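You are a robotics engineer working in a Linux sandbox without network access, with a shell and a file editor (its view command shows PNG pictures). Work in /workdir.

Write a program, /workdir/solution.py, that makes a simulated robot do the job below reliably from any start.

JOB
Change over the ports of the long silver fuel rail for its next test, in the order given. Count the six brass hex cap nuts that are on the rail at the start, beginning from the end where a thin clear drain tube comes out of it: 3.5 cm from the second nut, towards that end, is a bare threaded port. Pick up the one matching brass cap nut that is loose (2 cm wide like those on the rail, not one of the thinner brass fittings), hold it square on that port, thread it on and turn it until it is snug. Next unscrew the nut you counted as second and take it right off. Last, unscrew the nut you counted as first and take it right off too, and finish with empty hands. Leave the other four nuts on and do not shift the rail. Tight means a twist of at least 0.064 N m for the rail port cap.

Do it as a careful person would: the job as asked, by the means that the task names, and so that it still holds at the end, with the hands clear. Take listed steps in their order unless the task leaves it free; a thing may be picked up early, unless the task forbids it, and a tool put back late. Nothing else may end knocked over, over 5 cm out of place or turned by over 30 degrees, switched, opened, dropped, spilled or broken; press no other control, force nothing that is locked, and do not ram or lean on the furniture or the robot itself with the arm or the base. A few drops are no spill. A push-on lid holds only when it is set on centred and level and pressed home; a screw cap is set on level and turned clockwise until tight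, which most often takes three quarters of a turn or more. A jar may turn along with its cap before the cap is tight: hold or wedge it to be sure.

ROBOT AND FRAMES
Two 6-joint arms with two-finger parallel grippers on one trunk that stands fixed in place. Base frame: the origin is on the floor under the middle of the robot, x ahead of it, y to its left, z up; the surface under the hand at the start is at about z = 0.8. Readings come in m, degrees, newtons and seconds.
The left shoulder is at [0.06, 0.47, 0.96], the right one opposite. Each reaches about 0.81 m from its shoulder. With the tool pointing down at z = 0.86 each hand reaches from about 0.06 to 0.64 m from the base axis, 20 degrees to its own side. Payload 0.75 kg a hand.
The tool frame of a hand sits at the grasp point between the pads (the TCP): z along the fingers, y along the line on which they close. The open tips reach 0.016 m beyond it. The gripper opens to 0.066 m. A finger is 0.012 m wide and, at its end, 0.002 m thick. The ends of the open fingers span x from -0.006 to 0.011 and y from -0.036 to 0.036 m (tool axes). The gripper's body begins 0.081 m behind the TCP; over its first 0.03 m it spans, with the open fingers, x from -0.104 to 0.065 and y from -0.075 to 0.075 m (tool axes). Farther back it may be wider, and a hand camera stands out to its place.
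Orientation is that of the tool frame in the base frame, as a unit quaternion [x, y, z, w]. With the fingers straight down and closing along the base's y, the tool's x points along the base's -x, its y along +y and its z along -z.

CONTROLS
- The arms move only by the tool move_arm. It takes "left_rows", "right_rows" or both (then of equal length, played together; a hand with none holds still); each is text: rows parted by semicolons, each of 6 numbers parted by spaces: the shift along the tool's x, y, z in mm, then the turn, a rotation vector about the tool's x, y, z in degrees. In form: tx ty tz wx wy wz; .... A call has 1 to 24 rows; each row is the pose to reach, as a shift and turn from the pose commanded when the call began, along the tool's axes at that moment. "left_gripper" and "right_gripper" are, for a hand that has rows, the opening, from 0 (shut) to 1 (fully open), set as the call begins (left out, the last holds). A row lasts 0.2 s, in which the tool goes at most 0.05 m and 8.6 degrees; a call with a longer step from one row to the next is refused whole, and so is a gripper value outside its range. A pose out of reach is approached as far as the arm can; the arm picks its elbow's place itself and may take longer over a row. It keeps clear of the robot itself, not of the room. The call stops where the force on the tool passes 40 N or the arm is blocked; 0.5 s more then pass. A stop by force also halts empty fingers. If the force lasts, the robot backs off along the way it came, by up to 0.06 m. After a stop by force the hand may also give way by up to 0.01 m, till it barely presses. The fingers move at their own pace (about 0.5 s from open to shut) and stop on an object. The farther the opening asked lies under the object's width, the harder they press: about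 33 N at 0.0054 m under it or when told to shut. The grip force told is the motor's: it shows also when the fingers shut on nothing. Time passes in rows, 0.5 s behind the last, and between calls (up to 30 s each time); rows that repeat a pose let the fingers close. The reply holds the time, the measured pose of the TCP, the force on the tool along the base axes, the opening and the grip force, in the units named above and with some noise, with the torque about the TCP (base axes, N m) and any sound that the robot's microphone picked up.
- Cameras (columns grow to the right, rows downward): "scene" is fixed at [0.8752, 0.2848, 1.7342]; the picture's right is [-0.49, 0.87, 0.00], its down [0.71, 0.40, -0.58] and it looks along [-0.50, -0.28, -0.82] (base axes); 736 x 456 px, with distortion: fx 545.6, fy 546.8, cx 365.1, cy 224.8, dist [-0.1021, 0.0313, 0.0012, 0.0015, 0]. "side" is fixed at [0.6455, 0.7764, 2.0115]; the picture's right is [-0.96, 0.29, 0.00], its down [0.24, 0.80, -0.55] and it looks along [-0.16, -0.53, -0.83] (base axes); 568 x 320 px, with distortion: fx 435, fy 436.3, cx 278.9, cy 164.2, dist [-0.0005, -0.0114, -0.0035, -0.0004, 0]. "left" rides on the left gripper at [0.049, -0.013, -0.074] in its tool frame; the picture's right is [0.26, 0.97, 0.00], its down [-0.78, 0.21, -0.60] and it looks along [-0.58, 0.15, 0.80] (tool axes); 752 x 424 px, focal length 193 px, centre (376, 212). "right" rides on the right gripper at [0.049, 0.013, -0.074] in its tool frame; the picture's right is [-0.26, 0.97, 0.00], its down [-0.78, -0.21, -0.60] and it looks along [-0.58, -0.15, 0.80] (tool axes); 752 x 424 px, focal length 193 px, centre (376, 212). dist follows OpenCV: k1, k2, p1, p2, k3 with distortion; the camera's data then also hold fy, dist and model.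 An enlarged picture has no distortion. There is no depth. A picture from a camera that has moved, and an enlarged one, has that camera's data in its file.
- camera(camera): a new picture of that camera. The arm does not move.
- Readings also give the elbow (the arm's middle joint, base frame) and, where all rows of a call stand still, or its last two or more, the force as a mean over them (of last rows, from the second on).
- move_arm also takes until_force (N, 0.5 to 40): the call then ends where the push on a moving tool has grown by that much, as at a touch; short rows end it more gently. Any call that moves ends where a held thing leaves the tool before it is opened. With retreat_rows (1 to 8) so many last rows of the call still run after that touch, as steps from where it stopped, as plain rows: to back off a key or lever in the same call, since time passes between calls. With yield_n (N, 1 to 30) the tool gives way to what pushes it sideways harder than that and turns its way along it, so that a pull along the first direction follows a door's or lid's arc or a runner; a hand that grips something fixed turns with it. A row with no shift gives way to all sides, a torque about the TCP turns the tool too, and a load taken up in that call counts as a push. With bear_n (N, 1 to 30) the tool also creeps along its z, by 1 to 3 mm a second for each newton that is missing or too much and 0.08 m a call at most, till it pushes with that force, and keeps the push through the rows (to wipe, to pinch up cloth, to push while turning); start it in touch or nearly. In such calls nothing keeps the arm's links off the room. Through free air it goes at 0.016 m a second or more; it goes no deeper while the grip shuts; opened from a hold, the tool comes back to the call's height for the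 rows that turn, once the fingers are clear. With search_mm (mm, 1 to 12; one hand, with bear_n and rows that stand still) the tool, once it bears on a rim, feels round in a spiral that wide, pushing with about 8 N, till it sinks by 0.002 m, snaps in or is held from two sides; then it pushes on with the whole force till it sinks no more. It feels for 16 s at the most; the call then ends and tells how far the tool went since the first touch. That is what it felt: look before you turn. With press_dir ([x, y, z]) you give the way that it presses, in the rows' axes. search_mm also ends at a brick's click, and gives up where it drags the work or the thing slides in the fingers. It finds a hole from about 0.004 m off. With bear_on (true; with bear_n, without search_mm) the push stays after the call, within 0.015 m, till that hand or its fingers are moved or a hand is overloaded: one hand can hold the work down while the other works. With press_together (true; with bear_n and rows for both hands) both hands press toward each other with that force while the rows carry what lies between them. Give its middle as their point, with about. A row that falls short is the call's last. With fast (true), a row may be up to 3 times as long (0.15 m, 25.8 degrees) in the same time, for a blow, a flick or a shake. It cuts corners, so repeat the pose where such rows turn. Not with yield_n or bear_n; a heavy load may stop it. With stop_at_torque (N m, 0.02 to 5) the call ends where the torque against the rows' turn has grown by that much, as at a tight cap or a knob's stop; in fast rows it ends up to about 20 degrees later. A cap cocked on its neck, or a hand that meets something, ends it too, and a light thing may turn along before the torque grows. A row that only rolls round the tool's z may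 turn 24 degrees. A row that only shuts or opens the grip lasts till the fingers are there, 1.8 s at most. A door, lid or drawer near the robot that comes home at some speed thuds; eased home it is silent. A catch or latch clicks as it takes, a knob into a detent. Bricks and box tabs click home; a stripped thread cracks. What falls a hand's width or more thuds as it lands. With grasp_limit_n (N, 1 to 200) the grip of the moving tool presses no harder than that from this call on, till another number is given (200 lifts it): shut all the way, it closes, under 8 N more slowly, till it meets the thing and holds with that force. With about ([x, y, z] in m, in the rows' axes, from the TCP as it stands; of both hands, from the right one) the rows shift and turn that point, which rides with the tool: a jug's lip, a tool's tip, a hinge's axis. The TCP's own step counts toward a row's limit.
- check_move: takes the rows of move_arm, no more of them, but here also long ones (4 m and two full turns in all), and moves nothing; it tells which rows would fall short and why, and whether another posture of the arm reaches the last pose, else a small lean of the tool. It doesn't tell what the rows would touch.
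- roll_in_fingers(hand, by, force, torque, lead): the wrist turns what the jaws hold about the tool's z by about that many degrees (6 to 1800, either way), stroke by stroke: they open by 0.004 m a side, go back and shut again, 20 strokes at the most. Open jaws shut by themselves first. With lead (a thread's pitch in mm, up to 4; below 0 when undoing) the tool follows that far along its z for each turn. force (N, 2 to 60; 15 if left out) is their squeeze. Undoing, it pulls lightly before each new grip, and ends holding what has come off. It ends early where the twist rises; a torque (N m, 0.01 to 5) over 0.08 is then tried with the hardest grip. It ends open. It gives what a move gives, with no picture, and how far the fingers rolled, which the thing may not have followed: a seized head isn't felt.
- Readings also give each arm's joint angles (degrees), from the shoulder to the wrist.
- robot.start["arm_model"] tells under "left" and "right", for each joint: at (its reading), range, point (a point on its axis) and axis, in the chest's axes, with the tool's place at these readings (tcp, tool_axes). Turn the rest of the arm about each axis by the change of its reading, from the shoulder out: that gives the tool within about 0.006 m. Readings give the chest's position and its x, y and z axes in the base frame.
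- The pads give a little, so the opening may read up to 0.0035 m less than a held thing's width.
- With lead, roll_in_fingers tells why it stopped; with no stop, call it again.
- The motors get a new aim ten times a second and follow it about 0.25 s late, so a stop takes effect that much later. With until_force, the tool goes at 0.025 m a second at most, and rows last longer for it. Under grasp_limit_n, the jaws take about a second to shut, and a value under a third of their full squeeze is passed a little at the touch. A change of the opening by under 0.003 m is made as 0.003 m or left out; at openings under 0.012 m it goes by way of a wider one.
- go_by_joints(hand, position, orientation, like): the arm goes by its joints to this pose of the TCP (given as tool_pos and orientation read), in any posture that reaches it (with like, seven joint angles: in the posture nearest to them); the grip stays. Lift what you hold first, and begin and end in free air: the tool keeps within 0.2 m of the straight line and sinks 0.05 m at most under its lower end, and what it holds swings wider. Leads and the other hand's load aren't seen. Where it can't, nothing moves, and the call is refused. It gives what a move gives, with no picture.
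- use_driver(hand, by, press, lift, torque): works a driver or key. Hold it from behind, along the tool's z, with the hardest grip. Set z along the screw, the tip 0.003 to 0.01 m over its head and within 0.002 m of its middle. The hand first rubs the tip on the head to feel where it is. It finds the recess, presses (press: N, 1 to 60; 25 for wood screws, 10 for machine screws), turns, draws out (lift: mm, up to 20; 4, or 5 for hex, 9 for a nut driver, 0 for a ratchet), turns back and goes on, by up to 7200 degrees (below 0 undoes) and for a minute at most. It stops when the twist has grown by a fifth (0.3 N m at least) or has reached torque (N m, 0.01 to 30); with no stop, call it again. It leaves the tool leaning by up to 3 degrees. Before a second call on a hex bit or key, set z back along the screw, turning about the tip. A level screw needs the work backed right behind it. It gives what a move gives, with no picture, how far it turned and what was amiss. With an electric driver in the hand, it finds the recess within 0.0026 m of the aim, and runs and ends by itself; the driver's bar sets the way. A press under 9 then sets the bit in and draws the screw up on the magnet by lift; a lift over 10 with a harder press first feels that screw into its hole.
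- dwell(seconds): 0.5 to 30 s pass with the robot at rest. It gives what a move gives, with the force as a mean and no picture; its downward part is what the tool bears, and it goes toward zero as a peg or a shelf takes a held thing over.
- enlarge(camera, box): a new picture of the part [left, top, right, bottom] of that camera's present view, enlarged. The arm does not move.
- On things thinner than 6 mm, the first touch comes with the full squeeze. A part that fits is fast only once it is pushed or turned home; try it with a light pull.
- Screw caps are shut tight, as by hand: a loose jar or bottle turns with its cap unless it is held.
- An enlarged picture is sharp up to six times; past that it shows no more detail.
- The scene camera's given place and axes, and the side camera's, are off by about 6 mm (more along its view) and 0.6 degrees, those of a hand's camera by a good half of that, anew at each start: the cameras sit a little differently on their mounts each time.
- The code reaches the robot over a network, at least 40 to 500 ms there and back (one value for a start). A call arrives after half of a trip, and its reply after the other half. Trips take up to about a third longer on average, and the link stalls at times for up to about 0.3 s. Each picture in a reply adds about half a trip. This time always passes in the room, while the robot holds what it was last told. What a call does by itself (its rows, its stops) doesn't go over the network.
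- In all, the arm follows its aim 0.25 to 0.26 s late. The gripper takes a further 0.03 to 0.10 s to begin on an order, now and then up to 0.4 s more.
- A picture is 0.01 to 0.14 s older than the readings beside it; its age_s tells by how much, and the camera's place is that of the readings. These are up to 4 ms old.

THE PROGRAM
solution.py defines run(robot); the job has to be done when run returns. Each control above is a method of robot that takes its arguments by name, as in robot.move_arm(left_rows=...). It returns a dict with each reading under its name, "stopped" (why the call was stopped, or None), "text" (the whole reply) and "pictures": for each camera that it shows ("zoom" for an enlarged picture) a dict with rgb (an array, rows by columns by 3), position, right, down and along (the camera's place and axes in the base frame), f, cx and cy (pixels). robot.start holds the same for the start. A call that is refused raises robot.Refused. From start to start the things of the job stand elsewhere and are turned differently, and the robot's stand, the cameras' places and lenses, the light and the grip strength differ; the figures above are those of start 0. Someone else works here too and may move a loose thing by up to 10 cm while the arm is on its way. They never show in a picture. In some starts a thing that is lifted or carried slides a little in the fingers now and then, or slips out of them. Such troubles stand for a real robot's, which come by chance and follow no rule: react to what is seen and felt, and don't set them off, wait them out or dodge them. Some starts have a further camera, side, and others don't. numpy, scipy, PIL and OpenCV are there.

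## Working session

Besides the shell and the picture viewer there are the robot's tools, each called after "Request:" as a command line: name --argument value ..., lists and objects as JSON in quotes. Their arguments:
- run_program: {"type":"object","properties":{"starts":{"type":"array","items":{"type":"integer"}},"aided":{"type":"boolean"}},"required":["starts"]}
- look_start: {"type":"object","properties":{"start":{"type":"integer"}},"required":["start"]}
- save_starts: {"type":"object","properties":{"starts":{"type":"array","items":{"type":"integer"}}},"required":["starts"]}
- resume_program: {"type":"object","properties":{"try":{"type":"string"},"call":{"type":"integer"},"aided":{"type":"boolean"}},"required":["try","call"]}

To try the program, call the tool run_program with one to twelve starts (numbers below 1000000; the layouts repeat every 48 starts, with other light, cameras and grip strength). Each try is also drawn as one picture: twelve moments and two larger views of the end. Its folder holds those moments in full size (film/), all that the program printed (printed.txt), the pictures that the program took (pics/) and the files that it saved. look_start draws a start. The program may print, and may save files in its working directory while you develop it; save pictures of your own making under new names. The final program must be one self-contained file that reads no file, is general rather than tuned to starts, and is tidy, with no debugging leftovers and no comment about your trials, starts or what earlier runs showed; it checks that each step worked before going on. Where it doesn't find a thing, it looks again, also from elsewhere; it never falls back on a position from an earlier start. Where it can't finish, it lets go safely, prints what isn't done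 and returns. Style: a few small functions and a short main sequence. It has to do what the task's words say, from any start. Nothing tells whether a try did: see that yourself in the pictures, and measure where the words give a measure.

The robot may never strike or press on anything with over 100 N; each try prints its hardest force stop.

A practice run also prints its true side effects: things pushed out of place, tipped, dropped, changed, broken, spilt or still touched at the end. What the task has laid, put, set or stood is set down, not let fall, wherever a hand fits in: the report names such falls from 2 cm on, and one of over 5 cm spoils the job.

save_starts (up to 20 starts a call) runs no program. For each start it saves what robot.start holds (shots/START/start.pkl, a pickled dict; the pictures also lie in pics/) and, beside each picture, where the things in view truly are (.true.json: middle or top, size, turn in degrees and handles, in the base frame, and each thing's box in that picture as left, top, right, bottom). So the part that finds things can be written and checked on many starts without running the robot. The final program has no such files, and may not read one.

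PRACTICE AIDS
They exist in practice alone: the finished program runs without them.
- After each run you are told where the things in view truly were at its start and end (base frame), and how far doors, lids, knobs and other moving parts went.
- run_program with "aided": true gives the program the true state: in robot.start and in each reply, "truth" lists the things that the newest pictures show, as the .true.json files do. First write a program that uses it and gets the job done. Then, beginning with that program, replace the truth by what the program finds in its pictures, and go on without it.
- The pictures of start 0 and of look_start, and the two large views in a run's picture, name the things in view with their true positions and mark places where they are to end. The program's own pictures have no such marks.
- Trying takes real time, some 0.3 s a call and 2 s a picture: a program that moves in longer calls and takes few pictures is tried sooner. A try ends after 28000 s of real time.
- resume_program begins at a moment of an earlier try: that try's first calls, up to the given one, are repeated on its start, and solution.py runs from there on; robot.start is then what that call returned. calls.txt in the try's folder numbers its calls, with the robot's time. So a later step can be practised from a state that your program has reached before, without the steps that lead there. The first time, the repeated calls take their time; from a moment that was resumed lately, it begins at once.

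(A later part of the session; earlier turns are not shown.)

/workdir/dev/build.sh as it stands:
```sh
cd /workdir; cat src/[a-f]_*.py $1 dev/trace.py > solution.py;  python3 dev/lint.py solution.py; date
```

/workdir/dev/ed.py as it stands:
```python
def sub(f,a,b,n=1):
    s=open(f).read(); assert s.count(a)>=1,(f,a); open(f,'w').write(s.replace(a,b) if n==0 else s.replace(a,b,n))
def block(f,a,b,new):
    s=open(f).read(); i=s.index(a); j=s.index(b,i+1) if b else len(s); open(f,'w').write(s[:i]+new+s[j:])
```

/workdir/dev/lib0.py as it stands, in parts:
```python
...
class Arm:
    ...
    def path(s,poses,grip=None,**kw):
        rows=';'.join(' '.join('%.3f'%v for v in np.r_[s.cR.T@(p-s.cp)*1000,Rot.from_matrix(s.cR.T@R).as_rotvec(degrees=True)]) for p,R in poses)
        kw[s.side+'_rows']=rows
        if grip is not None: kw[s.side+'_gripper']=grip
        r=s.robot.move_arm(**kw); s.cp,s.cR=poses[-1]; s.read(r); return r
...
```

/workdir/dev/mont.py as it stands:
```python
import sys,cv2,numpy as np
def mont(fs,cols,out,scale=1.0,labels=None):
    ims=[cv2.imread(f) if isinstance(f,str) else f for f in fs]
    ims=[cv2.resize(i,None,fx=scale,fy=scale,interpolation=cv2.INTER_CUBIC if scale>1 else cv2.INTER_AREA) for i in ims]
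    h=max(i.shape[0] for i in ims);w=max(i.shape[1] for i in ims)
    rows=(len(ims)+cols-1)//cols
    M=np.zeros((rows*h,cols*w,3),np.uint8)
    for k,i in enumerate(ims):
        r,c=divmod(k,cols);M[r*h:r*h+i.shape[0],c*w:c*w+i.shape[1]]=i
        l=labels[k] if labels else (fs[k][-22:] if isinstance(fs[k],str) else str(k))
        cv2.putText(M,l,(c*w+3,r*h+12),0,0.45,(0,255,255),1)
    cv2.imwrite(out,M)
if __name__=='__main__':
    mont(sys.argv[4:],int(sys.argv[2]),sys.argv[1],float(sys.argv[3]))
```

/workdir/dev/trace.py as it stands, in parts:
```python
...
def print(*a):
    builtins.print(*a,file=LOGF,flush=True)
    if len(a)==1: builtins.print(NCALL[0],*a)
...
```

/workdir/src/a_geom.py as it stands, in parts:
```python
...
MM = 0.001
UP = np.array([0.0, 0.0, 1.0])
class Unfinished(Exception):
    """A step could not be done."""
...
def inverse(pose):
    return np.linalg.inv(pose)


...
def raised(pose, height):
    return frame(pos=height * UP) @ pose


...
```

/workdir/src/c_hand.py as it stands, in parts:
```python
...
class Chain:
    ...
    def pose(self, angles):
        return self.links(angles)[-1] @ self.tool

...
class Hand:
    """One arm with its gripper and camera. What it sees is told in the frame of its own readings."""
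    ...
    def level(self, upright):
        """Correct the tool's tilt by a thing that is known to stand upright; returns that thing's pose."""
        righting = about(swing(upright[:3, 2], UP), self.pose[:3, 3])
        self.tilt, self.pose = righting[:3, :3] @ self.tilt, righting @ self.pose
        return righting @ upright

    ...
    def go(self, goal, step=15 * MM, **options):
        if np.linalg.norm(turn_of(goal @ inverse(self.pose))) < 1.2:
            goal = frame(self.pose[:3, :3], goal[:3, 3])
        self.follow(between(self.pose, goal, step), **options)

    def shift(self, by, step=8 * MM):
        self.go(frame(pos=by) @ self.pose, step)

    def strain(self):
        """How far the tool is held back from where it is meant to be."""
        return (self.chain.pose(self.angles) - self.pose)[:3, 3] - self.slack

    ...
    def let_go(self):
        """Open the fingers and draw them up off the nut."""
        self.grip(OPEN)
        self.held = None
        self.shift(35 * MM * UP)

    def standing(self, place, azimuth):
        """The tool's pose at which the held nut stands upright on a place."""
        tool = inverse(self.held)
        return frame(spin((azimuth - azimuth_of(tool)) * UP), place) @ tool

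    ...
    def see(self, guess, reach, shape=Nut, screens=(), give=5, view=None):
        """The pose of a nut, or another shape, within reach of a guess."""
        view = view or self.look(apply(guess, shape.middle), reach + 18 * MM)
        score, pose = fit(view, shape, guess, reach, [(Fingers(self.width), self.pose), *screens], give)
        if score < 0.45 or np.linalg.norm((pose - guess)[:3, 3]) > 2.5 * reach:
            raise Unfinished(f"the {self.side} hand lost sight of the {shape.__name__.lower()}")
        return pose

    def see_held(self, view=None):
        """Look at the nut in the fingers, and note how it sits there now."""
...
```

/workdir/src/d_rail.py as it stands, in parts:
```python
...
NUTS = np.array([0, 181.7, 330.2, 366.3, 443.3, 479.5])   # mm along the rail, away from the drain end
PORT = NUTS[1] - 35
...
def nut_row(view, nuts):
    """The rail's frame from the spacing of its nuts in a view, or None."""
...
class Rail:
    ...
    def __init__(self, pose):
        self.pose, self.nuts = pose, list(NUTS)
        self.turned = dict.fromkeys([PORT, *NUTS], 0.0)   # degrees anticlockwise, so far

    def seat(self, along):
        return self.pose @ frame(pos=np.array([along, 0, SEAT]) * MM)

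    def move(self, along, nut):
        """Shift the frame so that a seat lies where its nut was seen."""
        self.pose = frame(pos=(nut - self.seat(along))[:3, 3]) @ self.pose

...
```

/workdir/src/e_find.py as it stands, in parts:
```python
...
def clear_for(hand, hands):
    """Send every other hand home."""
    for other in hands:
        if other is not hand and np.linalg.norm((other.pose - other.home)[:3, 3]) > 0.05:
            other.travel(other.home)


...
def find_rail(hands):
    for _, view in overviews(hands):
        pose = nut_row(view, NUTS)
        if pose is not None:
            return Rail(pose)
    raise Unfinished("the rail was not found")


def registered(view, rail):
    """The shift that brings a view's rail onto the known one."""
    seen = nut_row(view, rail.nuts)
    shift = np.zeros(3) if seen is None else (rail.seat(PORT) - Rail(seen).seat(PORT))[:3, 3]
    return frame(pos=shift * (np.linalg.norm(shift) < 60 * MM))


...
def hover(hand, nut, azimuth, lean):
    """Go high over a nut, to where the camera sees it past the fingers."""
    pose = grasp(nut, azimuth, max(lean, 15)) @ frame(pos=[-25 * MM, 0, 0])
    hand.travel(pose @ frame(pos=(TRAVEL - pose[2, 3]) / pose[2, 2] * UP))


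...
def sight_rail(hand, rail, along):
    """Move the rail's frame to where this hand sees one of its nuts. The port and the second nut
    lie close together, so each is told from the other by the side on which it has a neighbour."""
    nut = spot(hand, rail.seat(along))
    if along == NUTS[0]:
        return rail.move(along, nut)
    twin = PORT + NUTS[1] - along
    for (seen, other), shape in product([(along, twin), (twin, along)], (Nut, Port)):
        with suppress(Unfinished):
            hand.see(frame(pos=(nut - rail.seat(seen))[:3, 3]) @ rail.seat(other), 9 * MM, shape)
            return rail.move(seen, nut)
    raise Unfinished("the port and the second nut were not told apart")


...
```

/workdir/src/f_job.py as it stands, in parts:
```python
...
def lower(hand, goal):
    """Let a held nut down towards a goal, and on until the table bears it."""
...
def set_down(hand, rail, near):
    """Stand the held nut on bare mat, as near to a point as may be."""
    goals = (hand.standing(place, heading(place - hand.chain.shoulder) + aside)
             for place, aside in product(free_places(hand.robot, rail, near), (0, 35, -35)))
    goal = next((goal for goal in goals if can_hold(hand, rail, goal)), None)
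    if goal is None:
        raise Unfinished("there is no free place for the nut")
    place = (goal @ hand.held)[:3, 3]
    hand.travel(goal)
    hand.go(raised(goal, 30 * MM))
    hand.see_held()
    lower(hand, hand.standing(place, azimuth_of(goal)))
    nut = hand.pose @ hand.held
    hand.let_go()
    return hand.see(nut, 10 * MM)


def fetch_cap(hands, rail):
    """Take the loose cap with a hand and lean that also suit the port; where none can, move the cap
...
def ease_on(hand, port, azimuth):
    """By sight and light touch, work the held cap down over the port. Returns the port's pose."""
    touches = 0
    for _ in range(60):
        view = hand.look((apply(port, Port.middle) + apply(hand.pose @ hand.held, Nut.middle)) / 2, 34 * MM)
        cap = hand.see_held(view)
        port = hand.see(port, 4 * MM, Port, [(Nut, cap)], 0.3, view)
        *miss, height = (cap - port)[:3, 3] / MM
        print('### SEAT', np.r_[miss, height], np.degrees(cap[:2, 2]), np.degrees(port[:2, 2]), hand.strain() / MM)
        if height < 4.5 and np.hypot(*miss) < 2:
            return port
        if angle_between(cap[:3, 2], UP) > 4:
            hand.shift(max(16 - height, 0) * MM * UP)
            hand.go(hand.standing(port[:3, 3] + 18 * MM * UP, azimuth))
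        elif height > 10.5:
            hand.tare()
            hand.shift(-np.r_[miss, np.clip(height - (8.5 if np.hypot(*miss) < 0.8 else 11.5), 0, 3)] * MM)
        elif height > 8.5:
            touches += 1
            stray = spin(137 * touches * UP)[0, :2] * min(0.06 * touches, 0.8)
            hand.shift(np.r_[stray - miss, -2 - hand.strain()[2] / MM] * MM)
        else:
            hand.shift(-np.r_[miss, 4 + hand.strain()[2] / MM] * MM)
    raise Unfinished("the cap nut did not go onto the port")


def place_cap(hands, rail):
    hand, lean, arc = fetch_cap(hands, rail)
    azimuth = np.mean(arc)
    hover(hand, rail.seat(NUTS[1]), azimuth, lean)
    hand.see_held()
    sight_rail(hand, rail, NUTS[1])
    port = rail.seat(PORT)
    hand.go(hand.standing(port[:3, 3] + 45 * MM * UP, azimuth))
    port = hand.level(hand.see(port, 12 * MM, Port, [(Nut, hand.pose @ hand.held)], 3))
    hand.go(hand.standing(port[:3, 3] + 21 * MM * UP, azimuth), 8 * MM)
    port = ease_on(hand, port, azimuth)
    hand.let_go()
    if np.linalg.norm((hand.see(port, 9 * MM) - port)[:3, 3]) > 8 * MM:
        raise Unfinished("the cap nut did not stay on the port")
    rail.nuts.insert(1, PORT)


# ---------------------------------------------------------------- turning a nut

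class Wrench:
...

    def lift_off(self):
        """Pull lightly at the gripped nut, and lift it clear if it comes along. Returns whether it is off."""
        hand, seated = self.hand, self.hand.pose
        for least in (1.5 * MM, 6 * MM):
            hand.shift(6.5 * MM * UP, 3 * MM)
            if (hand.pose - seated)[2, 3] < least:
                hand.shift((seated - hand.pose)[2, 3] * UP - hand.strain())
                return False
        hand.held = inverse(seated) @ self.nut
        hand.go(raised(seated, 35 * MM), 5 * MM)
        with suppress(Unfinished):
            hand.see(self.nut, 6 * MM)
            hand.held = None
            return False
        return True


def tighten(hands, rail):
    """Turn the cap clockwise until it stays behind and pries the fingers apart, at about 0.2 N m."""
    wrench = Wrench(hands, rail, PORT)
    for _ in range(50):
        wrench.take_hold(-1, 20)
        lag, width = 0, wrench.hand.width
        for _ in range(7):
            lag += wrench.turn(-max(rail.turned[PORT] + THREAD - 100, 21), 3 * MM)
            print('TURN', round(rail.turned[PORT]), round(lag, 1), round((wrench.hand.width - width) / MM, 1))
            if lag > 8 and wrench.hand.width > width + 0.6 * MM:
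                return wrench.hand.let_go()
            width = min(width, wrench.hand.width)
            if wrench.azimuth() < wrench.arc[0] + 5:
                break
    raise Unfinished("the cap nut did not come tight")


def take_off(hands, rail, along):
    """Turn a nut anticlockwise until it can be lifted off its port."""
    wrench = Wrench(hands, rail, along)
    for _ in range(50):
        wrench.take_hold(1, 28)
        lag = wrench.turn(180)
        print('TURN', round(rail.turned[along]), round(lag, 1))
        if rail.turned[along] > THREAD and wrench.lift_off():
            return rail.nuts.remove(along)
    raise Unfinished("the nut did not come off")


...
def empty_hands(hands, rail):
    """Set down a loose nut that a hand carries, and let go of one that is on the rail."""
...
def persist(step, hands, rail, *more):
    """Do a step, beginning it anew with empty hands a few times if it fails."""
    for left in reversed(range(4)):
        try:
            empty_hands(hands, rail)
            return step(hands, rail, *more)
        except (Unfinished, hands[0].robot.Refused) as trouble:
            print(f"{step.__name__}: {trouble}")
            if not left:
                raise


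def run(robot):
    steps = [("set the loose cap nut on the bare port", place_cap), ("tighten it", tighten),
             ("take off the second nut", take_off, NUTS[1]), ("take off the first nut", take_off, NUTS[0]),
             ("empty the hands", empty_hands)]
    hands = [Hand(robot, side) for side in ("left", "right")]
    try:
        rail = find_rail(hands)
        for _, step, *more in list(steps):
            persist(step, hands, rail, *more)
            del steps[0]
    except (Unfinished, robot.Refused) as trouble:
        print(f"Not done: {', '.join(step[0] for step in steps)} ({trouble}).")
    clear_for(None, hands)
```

```bash
cd /workdir && grep -n "SEAT" runs/018_start56/log.txt | cut -c1-160; grep -n -B6 -A10 "w 13.9" runs/018_start56/log.txt | cut -c1-220 | head -50
```

```text
43:### SEAT [-1.7 -0.7 22.9] [ 1.1 -0.5] [ 0.1 -0. ] [1.6 0.2 0.4]
47:### SEAT [ 1.3 -0.4 21.1] [ 1.  -0.5] [0.1 0. ] [-1.1  0.4 -1. ]
51:### SEAT [-0.4 -0.8 16.7] [ 0.7 -0.6] [ 0.1 -0. ] [-0.1  0.2  1.5]
55:### SEAT [-0.5  0.2 13.6] [ 0.6 -0.7] [ 0.1 -0. ] [0.6 0.1 0.1]
59:### SEAT [-0.2  0.4 12.1] [ 0.5 -0.4] [ 0.1 -0. ] [ 0.1 -0.5 -1.5]
63:### SEAT [-0.6 -0.   9.8] [ 0.8 -0.4] [0.1 0. ] [ 0.5 -0.1 -0.6]
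67:### SEAT [ 0.7 -0.9  9.6] [ 0.8 -0.2] [0.1 0. ] [-0.1  0.8 -1.5]
71:### SEAT [1.8 0.3 9.7] [0.4 0. ] [0.1 0. ] [-2.2  0.7 -2.3]
75:### SEAT [0.7 1.1 9.6] [ 0.9 -0.5] [0.1 0. ] [-2.6 -0.9 -2.2]
79:### SEAT [-1.5 -0.9 10. ] [ 0.4 -0.1] [0.1 0.1] [-1.6  0.2 -2. ]
83:### SEAT [-0.7 -0.2  9.8] [ 0.6 -0.2] [0.1 0.1] [-0.4  0.6 -2.1]
87:### SEAT [-0.  -0.2  9.7] [ 0.6 -0.3] [0.1 0.2] [-0.4  0.3 -1.7]
91:### SEAT [1.1 0.9 9.6] [ 0.9 -0.4] [0.  0.2] [-1.9 -0.2 -2.2]
95:### SEAT [0.9 0.6 9.7] [ 0.4 -0.1] [0.  0.2] [-2.3 -1.1 -2.1]
99:### SEAT [-0.7 -0.6  9.9] [ 0.6 -0.3] [0.  0.2] [-2.2 -0.5 -1.9]
103:### SEAT [-1.5 -0.5  9.8] [ 0.7 -0.2] [0.  0.2] [-0.4  0.5 -1.9]
107:### SEAT [-0.1 -0.2  9.8] [ 0.3 -0.4] [0.  0.2] [-0.1  0.  -1.7]
111:### SEAT [ 0.2 -0.1  9.7] [ 0.7 -0.2] [0.1 0.2] [-1.2  0.5 -2.1]
115:### SEAT [ 0.8  0.5 10.1] [ 0.3 -0.2] [0.1 0.2] [-1.   0.5 -2.2]
119:### SEAT [ 0.6  0.4 10.1] [ 0.5 -0.3] [0.1 0.2] [-2.1 -0.7 -2.1]
123:### SEAT [ 0.   0.4 10.2] [ 0.5 -0.4] [0.  0.2] [-2.3 -0.4 -2.4]
127:### SEAT [-0.9 -0.6 10.3] [ 0.5 -0.3] [-0.   0.2] [-0.6 -0.1 -1.8]
131:### SEAT [-0.5 -0.5 10. ] [ 0.5 -0. ] [0.  0.2] [-1.   0.2 -2. ]
135:### SEAT [-0.7 -0.2  9.9] [0.2 0. ] [-0.   0.2] [-0.1  1.1 -1.7]
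139:### SEAT [ 0.5 -0.3  9.8] [0.2 0. ] [-0.   0.3] [-0.1  0.5 -2. ]
143:### SEAT [1.3 0.3 9.6] [ 1.  -0.6] [-0.   0.3] [-2.   0.7 -1.9]
147:### SEAT [ 1.2  1.1 10. ] [ 0.8 -0.4] [-0.   0.3] [-2.7 -0.2 -2.3]
151:### SEAT [-0.7 -1.1 10.2] [ 0.7 -0.3] [-0.   0.3] [-2.6  0.2 -2. ]
155:### SEAT [-1.7 -0.3 10. ] [ 0.3 -0. ] [-0.   0.3] [-0.7  1.2 -1.6]
159:### SEAT [1.2 0.5 9.8] [ 0.5 -0.1] [-0.1  0.3] [-1.4  0.2 -2.1]
163:### SEAT [1.2 0.5 9.7] [ 0.7 -0.6] [-0.1  0.3] [-3.3 -0.3 -2. ]
167:### SEAT [-0.6  0.2  8.9] [ 0.5 -0.7] [-0.1  0.2] [-2.1  0.1 -1.1]
171:### SEAT [-0.3 -0.2  9.1] [ 0.7 -0.5] [-0.   0.3] [-1.9 -0.5 -2.3]
175:### SEAT [-0.6  0.1  7.7] [ 0.8 -0.7] [-0.1  0.2] [-1.8 -0.1 -0.7]
179:### SEAT [-0.3 -0.1  6.4] [ 0.5 -0. ] [-0.   0.2] [-2.  -0.  -3.2]
183:### SEAT [-0.2  0.2  2.9] [ 0.4 -0.5] [-0.   0.2] [-1.4 -0.4 -0.3]
625- 423 l t545 [541.5 198.9 891.1] az 37 strain [2.  0.6 0.1] F [-21.3, 13.9, 0.8] Tz -0.05 w 16.2 25.2  
626- 424 l t546 [541.3 198.9 891.1] az 37 strain [ 0.2  0.  -0. ] F [23.9, -12.6, 1.2] Tz -0.02 w 16.2 25.6  
627- 425   fit Nut 0.65 [541.2 199.1 869.9] tilt [1.  0.1] yaw 6.9 d [-0.1  0.  -0.1] tool [ 3.4  0.  20.9] ax [-10.3  -0.1]
628-TURN 813 -0.4
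629- 426 l t548 [540.7 198.9 893.6] az 37 strain [0.8 0.  4. ] F [1.5, 1.3, -8.9] Tz 0.06 w 16.2 25.1  
630- 427 l t549 [539.1 197.8 900.6] az 37 strain [2.4 1.1 3.5] F [0.2, 0.4, -9.6] Tz 0.02 w 14.1 18.7  
631: 428 l t551 [542.  198.  927.1] az 37 strain [1.7 2.  2.5] F [1.3, -1.4, -8.7] Tz 0.01 w 13.9 26.1  
632- 429   fit Nut 0.28 [535.1 194.3 869. ] tilt [5.7 3.2] yaw 26.1 d [-6.1 -4.8 -0.9] tool [16.9  1.  56.1] ax [-15.7  -0.6]
633->> set_down []
634: 431 l t553 [524.7 209.  991.9] az 37 strain [1.7 2.1 1.6] F [1.1, -0.3, -7.9] Tz 0.03 w 13.9 25.7  
635: 432 l t555 [422.4 256.6 983.6] az -30 strain [104.  -45.5   9.9] F [15.5, -9.2, 2.0] Tz 0.0 w 13.9 25.6  
636: 433 l t557 [423.9 257.3 855.9] az -31 strain [-2.2  0.9 -4.7] F [1.1, -1.7, 6.8] Tz -0.08 w 13.9 25.7  
637- 434   fit Nut 0.68 [426.7 255.6 824.9] tilt [0.2 0.3] yaw 1.0 d [ 2.4 -1.4 -9.8] tool [ 2.5  0.  31.1] ax [-10.7   0.2]
638->> lower []
639: 435 l t559 [419.2 259.4 842.4] az -30 strain [-2.3  1.  -4.1] F [2.6, -0.1, 7.1] Tz -0.08 w 13.9 25.7  
640: 436 l t560 [419.  259.  838.6] az -30 strain [0.2 0.4 0.8] F [2.1, 0.3, 6.9] Tz -0.12 w 13.9 25.6  
641: 437 l t561 [419.2 258.9 835.9] az -30 strain [-0.   0.5  0.5] F [1.6, -0.2, 6.4] Tz -0.05 w 13.9 26.0  
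642: 438 l t562 [418.9 259.1 833.6] az -30 strain [ 0.3  0.3 -0.2] F [-0.1, -0.1, 6.2] Tz -0.09 w 13.9 25.3  
643: 439 l t563 [419.7 258.7 831.8] az -30 strain [-0.5  0.7 -1.4] F [1.4, -0.6, 10.5] Tz -0.06 w 13.9 25.4  
644: 440 l t564 [419.9 258.2 831.1] az -30 strain [-0.7  1.2 -3.7] F [1.9, 0.0, 13.7] Tz -0.12 w 13.9 25.1  
645: 441 l t565 [420.2 258.1 830.9] az -30 strain [-1.   1.3 -6.5] F [-1.6, 1.4, 19.2] Tz -0.05 w 13.9 25.2  
646: 442 l t566 [420.6 258.3 831.5] az -30 strain [-0.4 -0.2 -2.6] F [-4.2, 2.4, -5.4] Tz 0.13 w 13.9 25.9  
647- 443 l t567 [421.5 258.  832. ] az -30 strain [-1.3  0.1 -3.1] F [-4.4, 3.5, -4.9] Tz 0.07 w 24.8 0.1  
648- 444 l t569 [418.  258.9 860.1] az -30 strain [ 2.2 -0.8  3.8] F [0.1, 0.1, -9.6] Tz 0.04 w 24.8 0.0  
649- 445   fit Nut 0.78 [422.6 255.3 801.4] tilt [-0.2 -0.6] yaw -0.3 d [-1.2 -1.1  0.9] tool [ 5.  -0.8 58.8] ax [-10.7  -0.6]
650- 446 l t571 [ 419.5  258.7 1000. ] az -30 strain [ 0.7 -0.6  3.8] F [1.5, -1.2, -8.4] Tz 0.01 w 24.8 0.0  
651- 447 l t573 [ 354.2  468.9 1041.3] az -0 strain [  66.  -210.8  -37.5] F [13.2, -0.7, 2.7] Tz 0.07 w 24.8 0.1  
```

```bash
cd /workdir && for d in runs/017* runs/018*; do echo $d $(grep -A5 "^>> set_down" $d/log.txt | grep "fit Nut" | sed 's/.* d \(\[[^]]*\]\).*/\1/'); done; sed -n 1,30p runs/018_start49/log.txt | cut -c1-150
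```

```text
runs/017_start0 [-1. 0. -1.4] [ 0.1 -0.2 -1.5]
runs/017_start19 [-0.2 -0.3 -0.1] [-0.3 0.1 0.2]
runs/017_start28 [ 0.2 -0.1 -0.3] [-0.1 -0. -0. ]
runs/017_start6 [ 3.5 2. -4.5] [ 0. 0.1 -0. ] [ 0. 0. -0.1]
runs/018_start49 [ 0.1 0.2 -0.4] [-0. -0. 0.]
runs/018_start50 [ 0.1 -0.1 -0.1] [ 0. 0.1 -0.1]
runs/018_start51 [ 0.2 -0. -0.4] [-0.1 -0.1 0. ]
runs/018_start52 [-1.4 1.3 -6. ] [-2. 1.9 -8.1] [-0. 0. 0.]
runs/018_start53 [ 0.2 -0.1 -0.3] [0. 0.2 0. ]
runs/018_start55 [ 0. 0.1 -0.2] [ 0.1 0.1 -0.2]
runs/018_start56 [-0.1 -0.3 -0.1] [ 2.4 -1.4 -9.8]
runs/018_start57 [ 0. -0. -0.2] [-0. -0. -0.1]
   2 l t3 [ 351.8  469.  1042.3] az 0 strain [ 0.3 -0.5  0.4] F [14.0, -1.1, 5.7] Tz 0.04 w 66.0 0.2  
   3   fit Fingers 0.99 [ 351.   472.7 1040.8] tilt [-1.5  0.1] yaw 0.2 d [-0.8  3.7 -1.5] 
   5 r t6 [ 351.9 -469.8 1042.8] az -0 strain [0.7 0.7 0.5] F [13.3, 1.3, 5.0] Tz -0.03 w 66.0 0.2  
   6   fit Fingers 0.99 [ 350.8 -472.  1043.6] tilt [-1.4 -0.4] yaw 0.1 d [-1.1 -2.2  0.8] 
>> place_cap []
>> stances [146.7]
<< STANCE [('left', 20, array([-116.,   16.])), ('left', 25, array([-116.,   16.]))]
>> find_cap []
   9   fit Nut 0.37 [363.5   4.  813.5] tilt [-0.1  0.7] yaw -15.9 d [25.5 12.4 13.5] 
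  10   fit Nut 0.17 [606.3 134.4 775.5] tilt [-0.2 -0.9] yaw -27.7 d [-11.6  -9.2 -24.5] 
  11   fit Nut 0.18 [591.  127.4 756.6] tilt [-0.1  0.4] yaw 24.5 d [-34.5 -11.7 -43.4] 
  12   fit Nut 0.12 [ 703.7 -176.1  754.5] tilt [-0.1 -0.2] yaw -10.6 d [-23.8 -28.7 -45.5] 
  13   fit Nut 0.08 [ 361.3 -361.2  807.6] tilt [-0.2 -0.1] yaw -16.0 d [-6.9 10.5  7.6] 
  14   fit Nut 0.05 [ 465.9 -407.3  783.1] tilt [ 0.  -0.1] yaw -29.9 d [-18.6 -30.8 -16.9] 
  16   fit Nut 0.54 [342.2   3.8 804.1] tilt [0.4 0.2] yaw -14.5 d [ 2.2 -0.3  4.1] 
>> pick_up [-44.468, 10.0]
  17 l t13 [ 350.9  469.7 1041.9] az 0 strain [ 1.2 -1.2  0.8] F [6.5, -1.5, -0.8] Tz 0.01 w 25.2 0.1  
  18 l t15 [328.6  16.6 991.1] az -44 strain [ 23.5 451.9  51.6] F [-9.3, 18.3, -5.3] Tz -0.02 w 25.2 0.1  
>> spot []
  20   fit Nut 0.66 [354.4 -18.2 808.2] tilt [-2.8  2.6] yaw -15.4 d [-1.1  0.2  8.2] tool [  0.3  -7.8 187.8] ax [-9.5  0.2]
  21 l t18 [345.5  -7.7 909.2] az -44 strain [-0.  -2.3 -2.2] F [-11.3, 16.8, -0.5] Tz -0.03 w 25.2 0.0  
  22   fit Nut 0.69 [344.3 -11.3 804.8] tilt [0.  0.1] yaw -15.8 d [-1.1 -1.3 -1. ] tool [ 15.1  -4.2 103.3] ax [-9.2  0.5]
  23 l t21 [343.8 -15.1 850.9] az -46 strain [ 0.5  1.7 -3. ] F [3.2, -5.5, 6.1] Tz 0.02 w 25.2 0.1  
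>> line_up [-45.847, 10.0, 0.024]
  24   fit Nut 0.75 [343.3 -12.1 804.5] tilt [0.3 0.1] yaw -16.1 d [-1.  -1.  -0.2] tool [10.9  2.1 45.1] ax [-10.7  -0.2]
  25 l t22 [343.1  -9.3 848.2] az -46 strain [ 0.9 -1.1 -1.4] F [11.2, -21.6, -3.4] Tz 0.1 w 25.2 0.1  
  26   fit Nut 0.76 [343.5 -11.8 805.4] tilt [0.2 0.1] yaw -16.0 d [0.2 0.4 0.9] tool [ 5.6 -1.1 42.5] ax [-10.4  -0.2]
  27 l t23 [342.7 -11.2 848.1] az -46 strain [ 1.8 -1.7  1.2] F [-9.7, 19.3, 0.1] Tz -0.04 w 25.2 0.1  
  28   fit Nut 0.74 [343.2 -11.8 804.5] tilt [0.3 0. ] yaw -15.9 d [-0.3 -0.1 -0.9] tool [ 6.9  0.3 43.1] ax [-10.4  -0.2]
  29 l t25 [345.3 -11.9 826.3] az -46 strain [-0.1 -1.7  0.7] F [-3.0, 3.9, 3.1] Tz -0.04 w 25.2 0.1  
```

```bash
cd /workdir && grep -B22 -A7 "^>> set_down" runs/018_start52/log.txt | head -31 | cut -c1-170;  grep -B8 -A7 "^>> set_down" runs/017_start6/log.txt | head -16 | cut -c1-170; python3 dev/mont.py dev/m.png 3 0.6 runs/018_start52/ov0298.jpg runs/018_start52/ov0300.jpg runs/018_start52/ov0305.jpg runs/018_start56/ov0425.jpg runs/018_start56/ov0429.jpg runs/018_start56/ov0434.jpg; ls runs/018_start52/ov029* runs/018_start52/ov030*
```

```text
 284 l t405 [440.3  58.  890.6] az -102 strain [-1.5  0.2  0.6] F [-13.1, 12.1, -0.9] Tz -0.02 w 25.1 0.0  
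>> line_up [-102.105, 10.0]
 285   fit Nut 0.82 [439.9  57.4 870.5] tilt [-0.1 -0.3] yaw -11.6 d [0.2 0.3 0.5] tool [ 2.7 -0.4 19.9] ax [-10.1   0.3]
 286 l t407 [440.   57.9 890.6] az -102 strain [0.3 0.1 0. ] F [-18.5, 17.2, 0.5] Tz 0.03 w 15.9 28.8  
 287 l t412 [438.7  55.8 892.1] az 18 strain [ 0.6  0.7 -0.1] F [-14.0, 20.1, -0.4] Tz -0.1 w 15.9 29.1  
 288   fit Nut 0.69 [439.4  56.  872. ] tilt [0.3 0.3] yaw -11.9 d [0.1 0.2 0. ] tool [ 2.7  0.  19.9] ax [-10.1   0. ]
TURN 715 0.5
 289 l t414 [438.5  55.8 892.3] az 19 strain [0.8 0.7 6.2] F [-4.2, 7.2, -18.3] Tz -0.07 w 15.9 29.0  
 290 l t415 [438.8  55.8 892. ] az 19 strain [-0.3  0.   0.1] F [16.1, -16.6, 12.2] Tz 0.02 w 15.9 28.7  
>> Wrench.take_hold [1.0, 28.0]
 291 l t417 [438.7  55.8 892.1] az 19 strain [-0.2  0.  -0. ] F [-1.5, 2.9, -1.4] Tz -0.03 w 25.1 0.2  
 292 l t422 [439.1  56.7 893.3] az -102 strain [ 0.5  0.7 -1.5] F [-17.2, 17.3, -0.9] Tz 0.01 w 25.1 0.1  
>> line_up [-101.927, 10.0]
 293   fit Nut 0.81 [439.7  56.8 871.2] tilt [-0.1 -0.1] yaw -11.3 d [-0.2 -0.6  0.7] tool [ 4.1  0.6 21.7] ax [-10.2  -0.2]
 294 l t424 [439.6  56.9 893.3] az -102 strain [-0.5 -0.2  0. ] F [-9.6, 8.9, 0.9] Tz -0.02 w 16.2 28.4  
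 295 l t428 [439.   56.3 894.5] az 18 strain [-0.9 -0.1  0.2] F [-12.4, 19.2, -1.0] Tz -0.07 w 16.2 28.6  
 296   fit Nut 0.72 [438.8  56.1 872.4] tilt [-0.2  0.3] yaw -11.6 d [-0.3 -0.2 -0. ] tool [ 4.1  0.1 21.7] ax [-10.1  -0.4]
TURN 836 0.3
 297 l t430 [439.   56.3 896.9] az 18 strain [-0.9 -0.1  4.3] F [2.7, -1.2, -10.3] Tz -0.06 w 16.2 29.0  
 298 l t432 [438.1  56.  904.3] az 18 strain [0.  0.2 3.4] F [1.9, -0.9, -8.8] Tz -0.05 w 16.5 28.8  
 299 l t434 [437.9  56.2 928.2] az 18 strain [1.1 0.3 4.7] F [0.4, -1.3, -8.3] Tz -0.06 w 15.9 28.8  
 300   fit Nut 0.24 [437.6  54.2 862.5] tilt [-0.  -0.3] yaw -29.2 d [-1.3 -1.9 -9.9] tool [12.3 -1.9 64.6] ax [-9.8 -0.2]
>> set_down []
 302 l t436 [423.8  73.8 992.7] az 18 strain [-0.4  1.9  1.3] F [11.6, -15.7, 0.5] Tz -0.01 w 15.9 29.1  
 303 l t438 [335.1  56.4 976.9] az -56 strain [88.3 19.3 17.1] F [12.5, -18.9, 2.1] Tz 0.02 w 15.9 29.2  
 304 l t441 [334.2  53.7 855.7] az -57 strain [-1.1  2.3 -3.6] F [0.8, -1.8, 6.2] Tz -0.04 w 15.9 28.9  
 305   fit Nut 0.33 [332.6  55.1 827.6] tilt [-0.   4.7] yaw -23.3 d [-1.4  1.3 -6. ] tool [ 7.  -0.3 27.3] ax [-6.1  2.1]
 305   fit Nut 0.30 [331.   57.3 825.8] tilt [10.2 -7.6] yaw -21.0 d [-2.   1.9 -8.1] tool [ 9.9 -0.5 28.7] ax [-22.1   3.9]
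 305   fit Nut 0.69 [334.3  52.4 828.5] tilt [-6.8 15.1] yaw -25.1 d [-0.8  0.1 -5.1] tool [ 3.6 -0.4 26.9] ax [6.5 2.2]
>> lower []
--
  84 r t102 [498.2 -13.2 896.2] az 46 strain [-1.2  0.4 -2.5] F [0.9, -2.1, 0.5] Tz 0.04 w 16.0 33.5  
  85   fit Nut 0.79 [501.  -10.2 874. ] tilt [-0.6 -0.8] yaw 16.6 d [ 0.  0. -0.] tool [ 8.   0.1 21.1] ax [-30.4  -0.3]
  85   fit Port 0.84 [501.6 -10.3 864.1] tilt [-0.   0.1] yaw 28.4 d [ 0.5 -0.5 -0.1] tool [12.9 -0.3 29.7] ax [-31.4  -0.1]
### SEAT [-0.6  0.1 10. ] [-0.6 -0.8] [-0.   0.1] [-1.2  0.4 -2.5]
  86 r t104 [498.3 -12.4 896.2] az 46 strain [ 0.  -0.4 -2.5] F [-19.0, -19.0, 2.9] Tz -0.02 w 16.0 32.9  
  87   fit Nut 0.71 [501.4  -9.2 873.8] tilt [-0.3 -0.5] yaw 16.1 d [ 0.3  0.1 -0.3] tool [ 7.9  0.  21.5] ax [-30.9  -0. ]
  87   fit Port 0.38 [502.5  -8.2 859. ] tilt [-0.  0.] yaw 28.4 d [ 0.9  2.1 -5.1] tool [14.4 -0.1 34.8] ax [-31.5   0. ]
place_cap: the right hand lost sight of the port
>> set_down []
  89 r t108 [496.7 -13.8 989.2] az 46 strain [1.3 0.7 8.1] F [-1.6, -0.6, -9.6] Tz -0.03 w 15.8 32.7  
  90 r t110 [ 604.3 -148.1  980.9] az 31 strain [-106.3  135.    16.4] F [9.1, 5.4, 7.4] Tz -0.05 w 15.8 33.1  
  91 r t112 [ 629.2 -135.6  853.2] az 31 strain [ 0.5  1.1 -0.7] F [-20.3, -11.6, 2.1] Tz -0.03 w 15.8 33.3  
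  92   fit Nut 0.78 [ 636.4 -131.6  826.3] tilt [-1.6 -0.4] yaw 0.2 d [ 3.5  2.  -4.5] tool [ 6.7 -0.1 27.3] ax [-29.2   0.2]
>> lower []
  93 r t115 [ 627.  -135.4  838. ] az 30 strain [0.3 0.2 0.4] F [-26.1, -15.6, 1.1] Tz -0.02 w 15.8 33.4  
  94 r t116 [ 627.8 -135.7  836. ] az 30 strain [-0.8  0.3 -1. ] F [1.0, 1.1, 4.7] Tz -0.02 w 15.8 33.0  
runs/018_start52/ov0293.jpg
runs/018_start52/ov0296.jpg
runs/018_start52/ov0300.jpg
runs/018_start52/ov0305.jpg[ WARN:0@0.018] global loadsave.cpp:275 findDecoder imread_('runs/018_start52/ov0298.jpg'): can't open/read file: check file path/integrity
Traceback (most recent call last):
  File "/workdir/dev/mont.py", line 14, in <module>
    mont(sys.argv[4:],int(sys.argv[2]),sys.argv[1],float(sys.argv[3]))
    ~~~~^^^^^^^^^^^^^^^^^^^^^^^^^^^^^^^^^^^^^^^^^^^^^^^^^^^^^^^^^^^^^^
  File "/workdir/dev/mont.py", line 4, in mont
    ims=[cv2.resize(i,None,fx=scale,fy=scale,interpolation=cv2.INTER_CUBIC if scale>1 else cv2.INTER_AREA) for i in ims]
         ~~~~~~~~~~^^^^^^^^^^^^^^^^^^^^^^^^^^^^^^^^^^^^^^^^^^^^^^^^^^^^^^^^^^^^^^^^^^^^^^^^^^^^^^^^^^^^^^^
cv2.error: OpenCV(4.12.0) /io/opencv/modules/imgproc/src/resize.cpp:4208: error: (-215:Assertion failed) !ssize.empty() in function 'resize'
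```

```bash
cd /workdir && python3 dev/mont.py dev/m.png 3 0.55 runs/018_start52/ov0296.jpg runs/018_start52/ov0300.jpg runs/018_start52/ov0305.jpg runs/018_start56/ov0425.jpg runs/018_start56/ov0429.jpg runs/018_start56/ov0434.jpg; grep -A16 "^>> lower" runs/018_start52/log.txt | head -16 | cut -c1-170
```

```text
>> lower []
 306 l t444 [334.8  52.4 837.4] az -57 strain [ 0.2  0.3 -2.6] F [-9.3, 16.8, 1.3] Tz -0.01 w 15.9 29.3  
 307 l t445 [334.7  52.5 833.3] az -57 strain [ 0.1 -0.1  1.1] F [-1.4, 4.9, 4.0] Tz 0.03 w 15.9 29.3  
 308 l t446 [334.5  51.4 830.5] az -57 strain [0.3 1.  0.9] F [0.2, 1.4, 3.8] Tz 0.03 w 15.9 28.7  
 309 l t448 [334.7  51.  828.5] az -57 strain [ 0.1  1.4 -0.1] F [-0.4, 0.0, 5.0] Tz 0.03 w 15.9 29.0  
 310 l t449 [335.1  50.3 826.9] az -57 strain [-0.3  2.1 -1.5] F [2.8, -4.6, 8.9] Tz 0.02 w 15.9 29.1  
 311 l t450 [335.3  50.1 826.7] az -57 strain [-0.5  2.3 -4.3] F [1.8, -2.9, 11.8] Tz 0.06 w 15.9 29.2  
 312 l t451 [335.5  49.8 826.5] az -57 strain [-0.7  2.6 -7.1] F [-0.6, -0.8, 14.3] Tz 0.05 w 15.9 28.8  
 313 l t452 [335.8  48.5 826.5] az -56 strain [-0.3  1.3 -2. ] F [-10.8, 18.5, 4.3] Tz -0.03 w 15.9 29.2  
 314 l t454 [335.9  48.3 826.4] az -57 strain [-0.4  1.5 -1.9] F [5.6, -9.3, 1.1] Tz 0.01 w 25.1 0.2  
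 315 l t456 [334.9  48.7 855.2] az -57 strain [0.6 1.1 4.3] F [0.5, -0.7, -8.3] Tz -0.01 w 25.1 0.0  
 316   fit Nut 0.74 [332.5  54.5 800.9] tilt [0.  0.3] yaw -26.4 d [-0.3  0.3  0.8] tool [ 0.  -1.  54.6] ax [6.7 2.4]
>> take_off [0.0]
>> stances [0.0]
<< STANCE [('right', 0, array([-23., 109.])), ('right', 10, array([-23., 109.]))]
 317 l t460 [333.5  52.4 995.7] az -57 strain [-1.8  3.4  5.4] F [0.7, -0.4, -6.8] Tz 0.04 w 25.1 0.0  
```

View /workdir/dev/m.png

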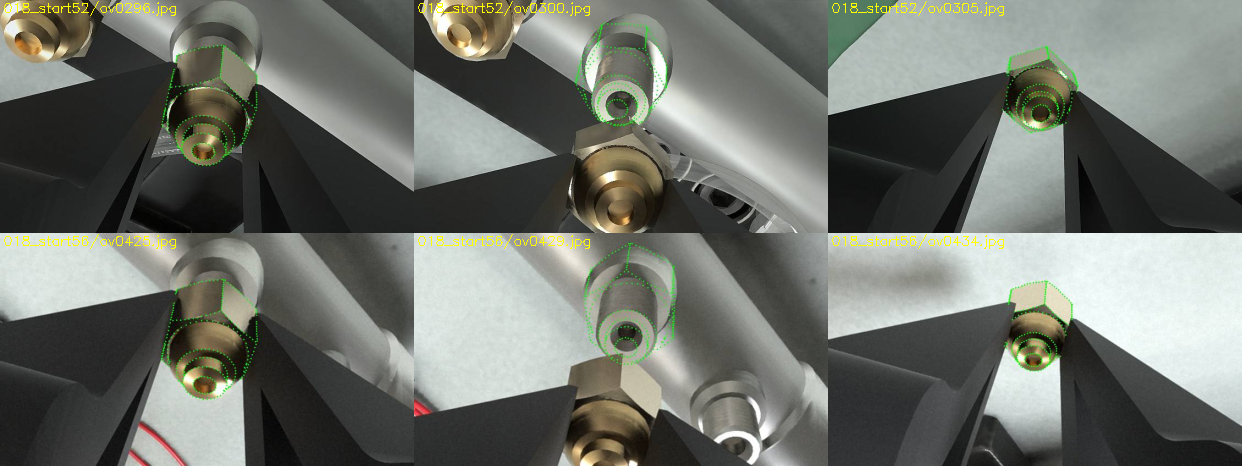

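```bash
cd /workdir && cp -r src dev/src_018 && cat > /tmp/e.py <<'EOF'
import sys; sys.path.insert(0,'dev')
from ed import *
f='src/f_job.py'
block(f,'    def lift_off(self):','def tighten(','''    def lift_off(self):
        """By sight, ease the gripped nut up its port; put it back if it holds on or slides in the fingers.
        Returns whether it is off."""
        hand, risen = self.hand, np.zeros(3)
        held = inverse(hand.pose) @ self.nut
        for _ in range(10):
            hand.shift(np.r_[-risen[:2], 5.5 * MM - hand.strain()[2]], 2 * MM)
            nut = hand.see(hand.pose @ held, 6 * MM)
            risen = (nut - self.nut)[:3, 3]
            if risen[2] > 9.5 * MM:
                hand.held = inverse(hand.pose) @ nut
                hand.shift(25 * MM * UP, 5 * MM)
                return True
            if risen[2] < 1 * MM or (hand.pose @ held - nut)[2, 3] > 2 * MM:
                break
        hand.shift(-risen - hand.strain())
        return False


''')
block(f,'def place_cap(','# ---------------------------------------------------------------- turning','''def place_cap(hands, rail):
    hand, lean, arc = fetch_cap(hands, rail)
    azimuth = np.mean(arc)
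    hover(hand, rail.seat(NUTS[1]), azimuth, lean)
    hand.see_held()
    sight_rail(hand, rail, NUTS[1])
    port = rail.seat(PORT)
    hand.go(hand.standing(port[:3, 3] + 45 * MM * UP, azimuth))
    port = hand.level(hand.see(port, 12 * MM, Port, [(Nut, hand.see_held())], 3))
    hand.go(hand.standing(port[:3, 3] + 21 * MM * UP, azimuth), 8 * MM)
    ease_on(hand, port, azimuth)
    hand.let_go()
    rail.nuts.add(PORT)


''')
sub(f,'''over the port. Returns the port's pose."""''','''over the port."""''')
sub(f,'''np.hypot(*miss) < 2:
            return port''','''np.hypot(*miss) < 2:
            return''')
sub(f,'''def take_off(hands, rail, along):
    """Turn a nut anticlockwise until it can be lifted off its port."""
''','''def cap_port(hands, rail):
    if PORT not in rail.nuts:
        place_cap(hands, rail)
    tighten(hands, rail)


def take_off(hands, rail, along):
    """Turn a nut anticlockwise until it can be lifted off its port."""
    if along not in rail.nuts:
        return
''')
sub(f,'''    hand.go(raised(goal, 30 * MM))
    hand.see_held()
    lower(''','''    hand.go(raised(goal, 30 * MM))
    with suppress(Unfinished):
        hand.see_held()
    if hand.held is None:
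        raise Unfinished("the nut slipped out on its way to the table")
    lower(''')
sub(f,'reversed(range(4))','reversed(range(5))')
block(f,'def run(robot):',None,'''def run(robot):
    steps = [("cap the bare port tightly", cap_port), ("take off the second nut", take_off, NUTS[1]),
             ("take off the first nut", take_off, NUTS[0]), ("empty the hands", empty_hands)]
    hands, rail = [], None
    try:
        hands = [Hand(robot, side) for side in ("left", "right")]
        rail = find_rail(hands)
        for _, step, *more in list(steps):
            persist(step, hands, rail, *more)
            del steps[0]
    except (Unfinished, robot.Refused) as trouble:
        print(f"Not done: {', '.join(step[0] for step in steps)} ({trouble}).")
        with suppress(Unfinished, robot.Refused):
            empty_hands(hands, rail)
    with suppress(robot.Refused):
        clear_for(None, hands)
''')
f='src/d_rail.py'
sub(f,'pose, list(NUTS)','pose, set(NUTS)')
f='src/e_find.py'
sub(f,'nut_row(view, rail.nuts)','nut_row(view, sorted(rail.nuts))')
sub(f,'''            return rail.move(seen, nut)
''','''            rail.nuts = rail.nuts - {other} | {seen, other if shape is Nut else seen}
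            return rail.move(seen, nut)
''')
sub(f,'''so each is told from the other by the side on which it has a neighbour."""''','''so each is told from the other by the side on which it has a neighbour;
    this also notes which of the two are bare."""''')
EOF
python3 /tmp/e.py; sh dev/build.sh; sed -n 1,12p runs/018_start52/calls.txt | cut -c1-250; cat runs/018_start52/printed.txt
```

```text
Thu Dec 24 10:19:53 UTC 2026
1 1.9 s go_by_joints
2 2.9 s move_arm
3 3.1 s enlarge
4 5.5 s go_by_joints
5 6.5 s move_arm
6 6.7 s enlarge
7 7.5 s camera
8 8.6 s camera
9 9.2 s enlarge
10 11.1 s move_arm
11 13.2 s go_by_joints
12 13.5 s enlarge
REAL 1207 s
```

```bash
cd /workdir && cat > /tmp/e.py <<'EOF'
import sys; sys.path.insert(0,'dev')
from ed import *
f='src/f_job.py'
block(f,'    def lift_off(self):','def tighten(','''    def lift_off(self):
        """By sight, ease the gripped nut up its port; put it back if it holds on or slides in the fingers.
        Returns whether it is off."""
        hand, risen = self.hand, np.zeros(3)
        hand.held = gripped = inverse(hand.pose) @ self.nut
        for _ in range(10):
            hand.shift(np.r_[-risen[:2], 6 * MM - hand.strain()[2]], 2 * MM)
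            risen = (hand.see_held() - self.nut)[:3, 3]
            if risen[2] > 9.5 * MM:
                hand.shift(25 * MM * UP, 5 * MM)
                return True
            if risen[2] < 1 * MM or (hand.held - gripped)[2, 3] > 2 * MM:
                break
        hand.held = None
        hand.shift(-risen - hand.strain())
        return False


''')
sub(f,'''    rail.nuts.add(PORT)
''','''    rail.nuts.add(PORT)
    rail.turned[PORT] = 0.0
''')
EOF
python3 /tmp/e.py; sh dev/build.sh
```

```text
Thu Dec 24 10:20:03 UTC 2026
```

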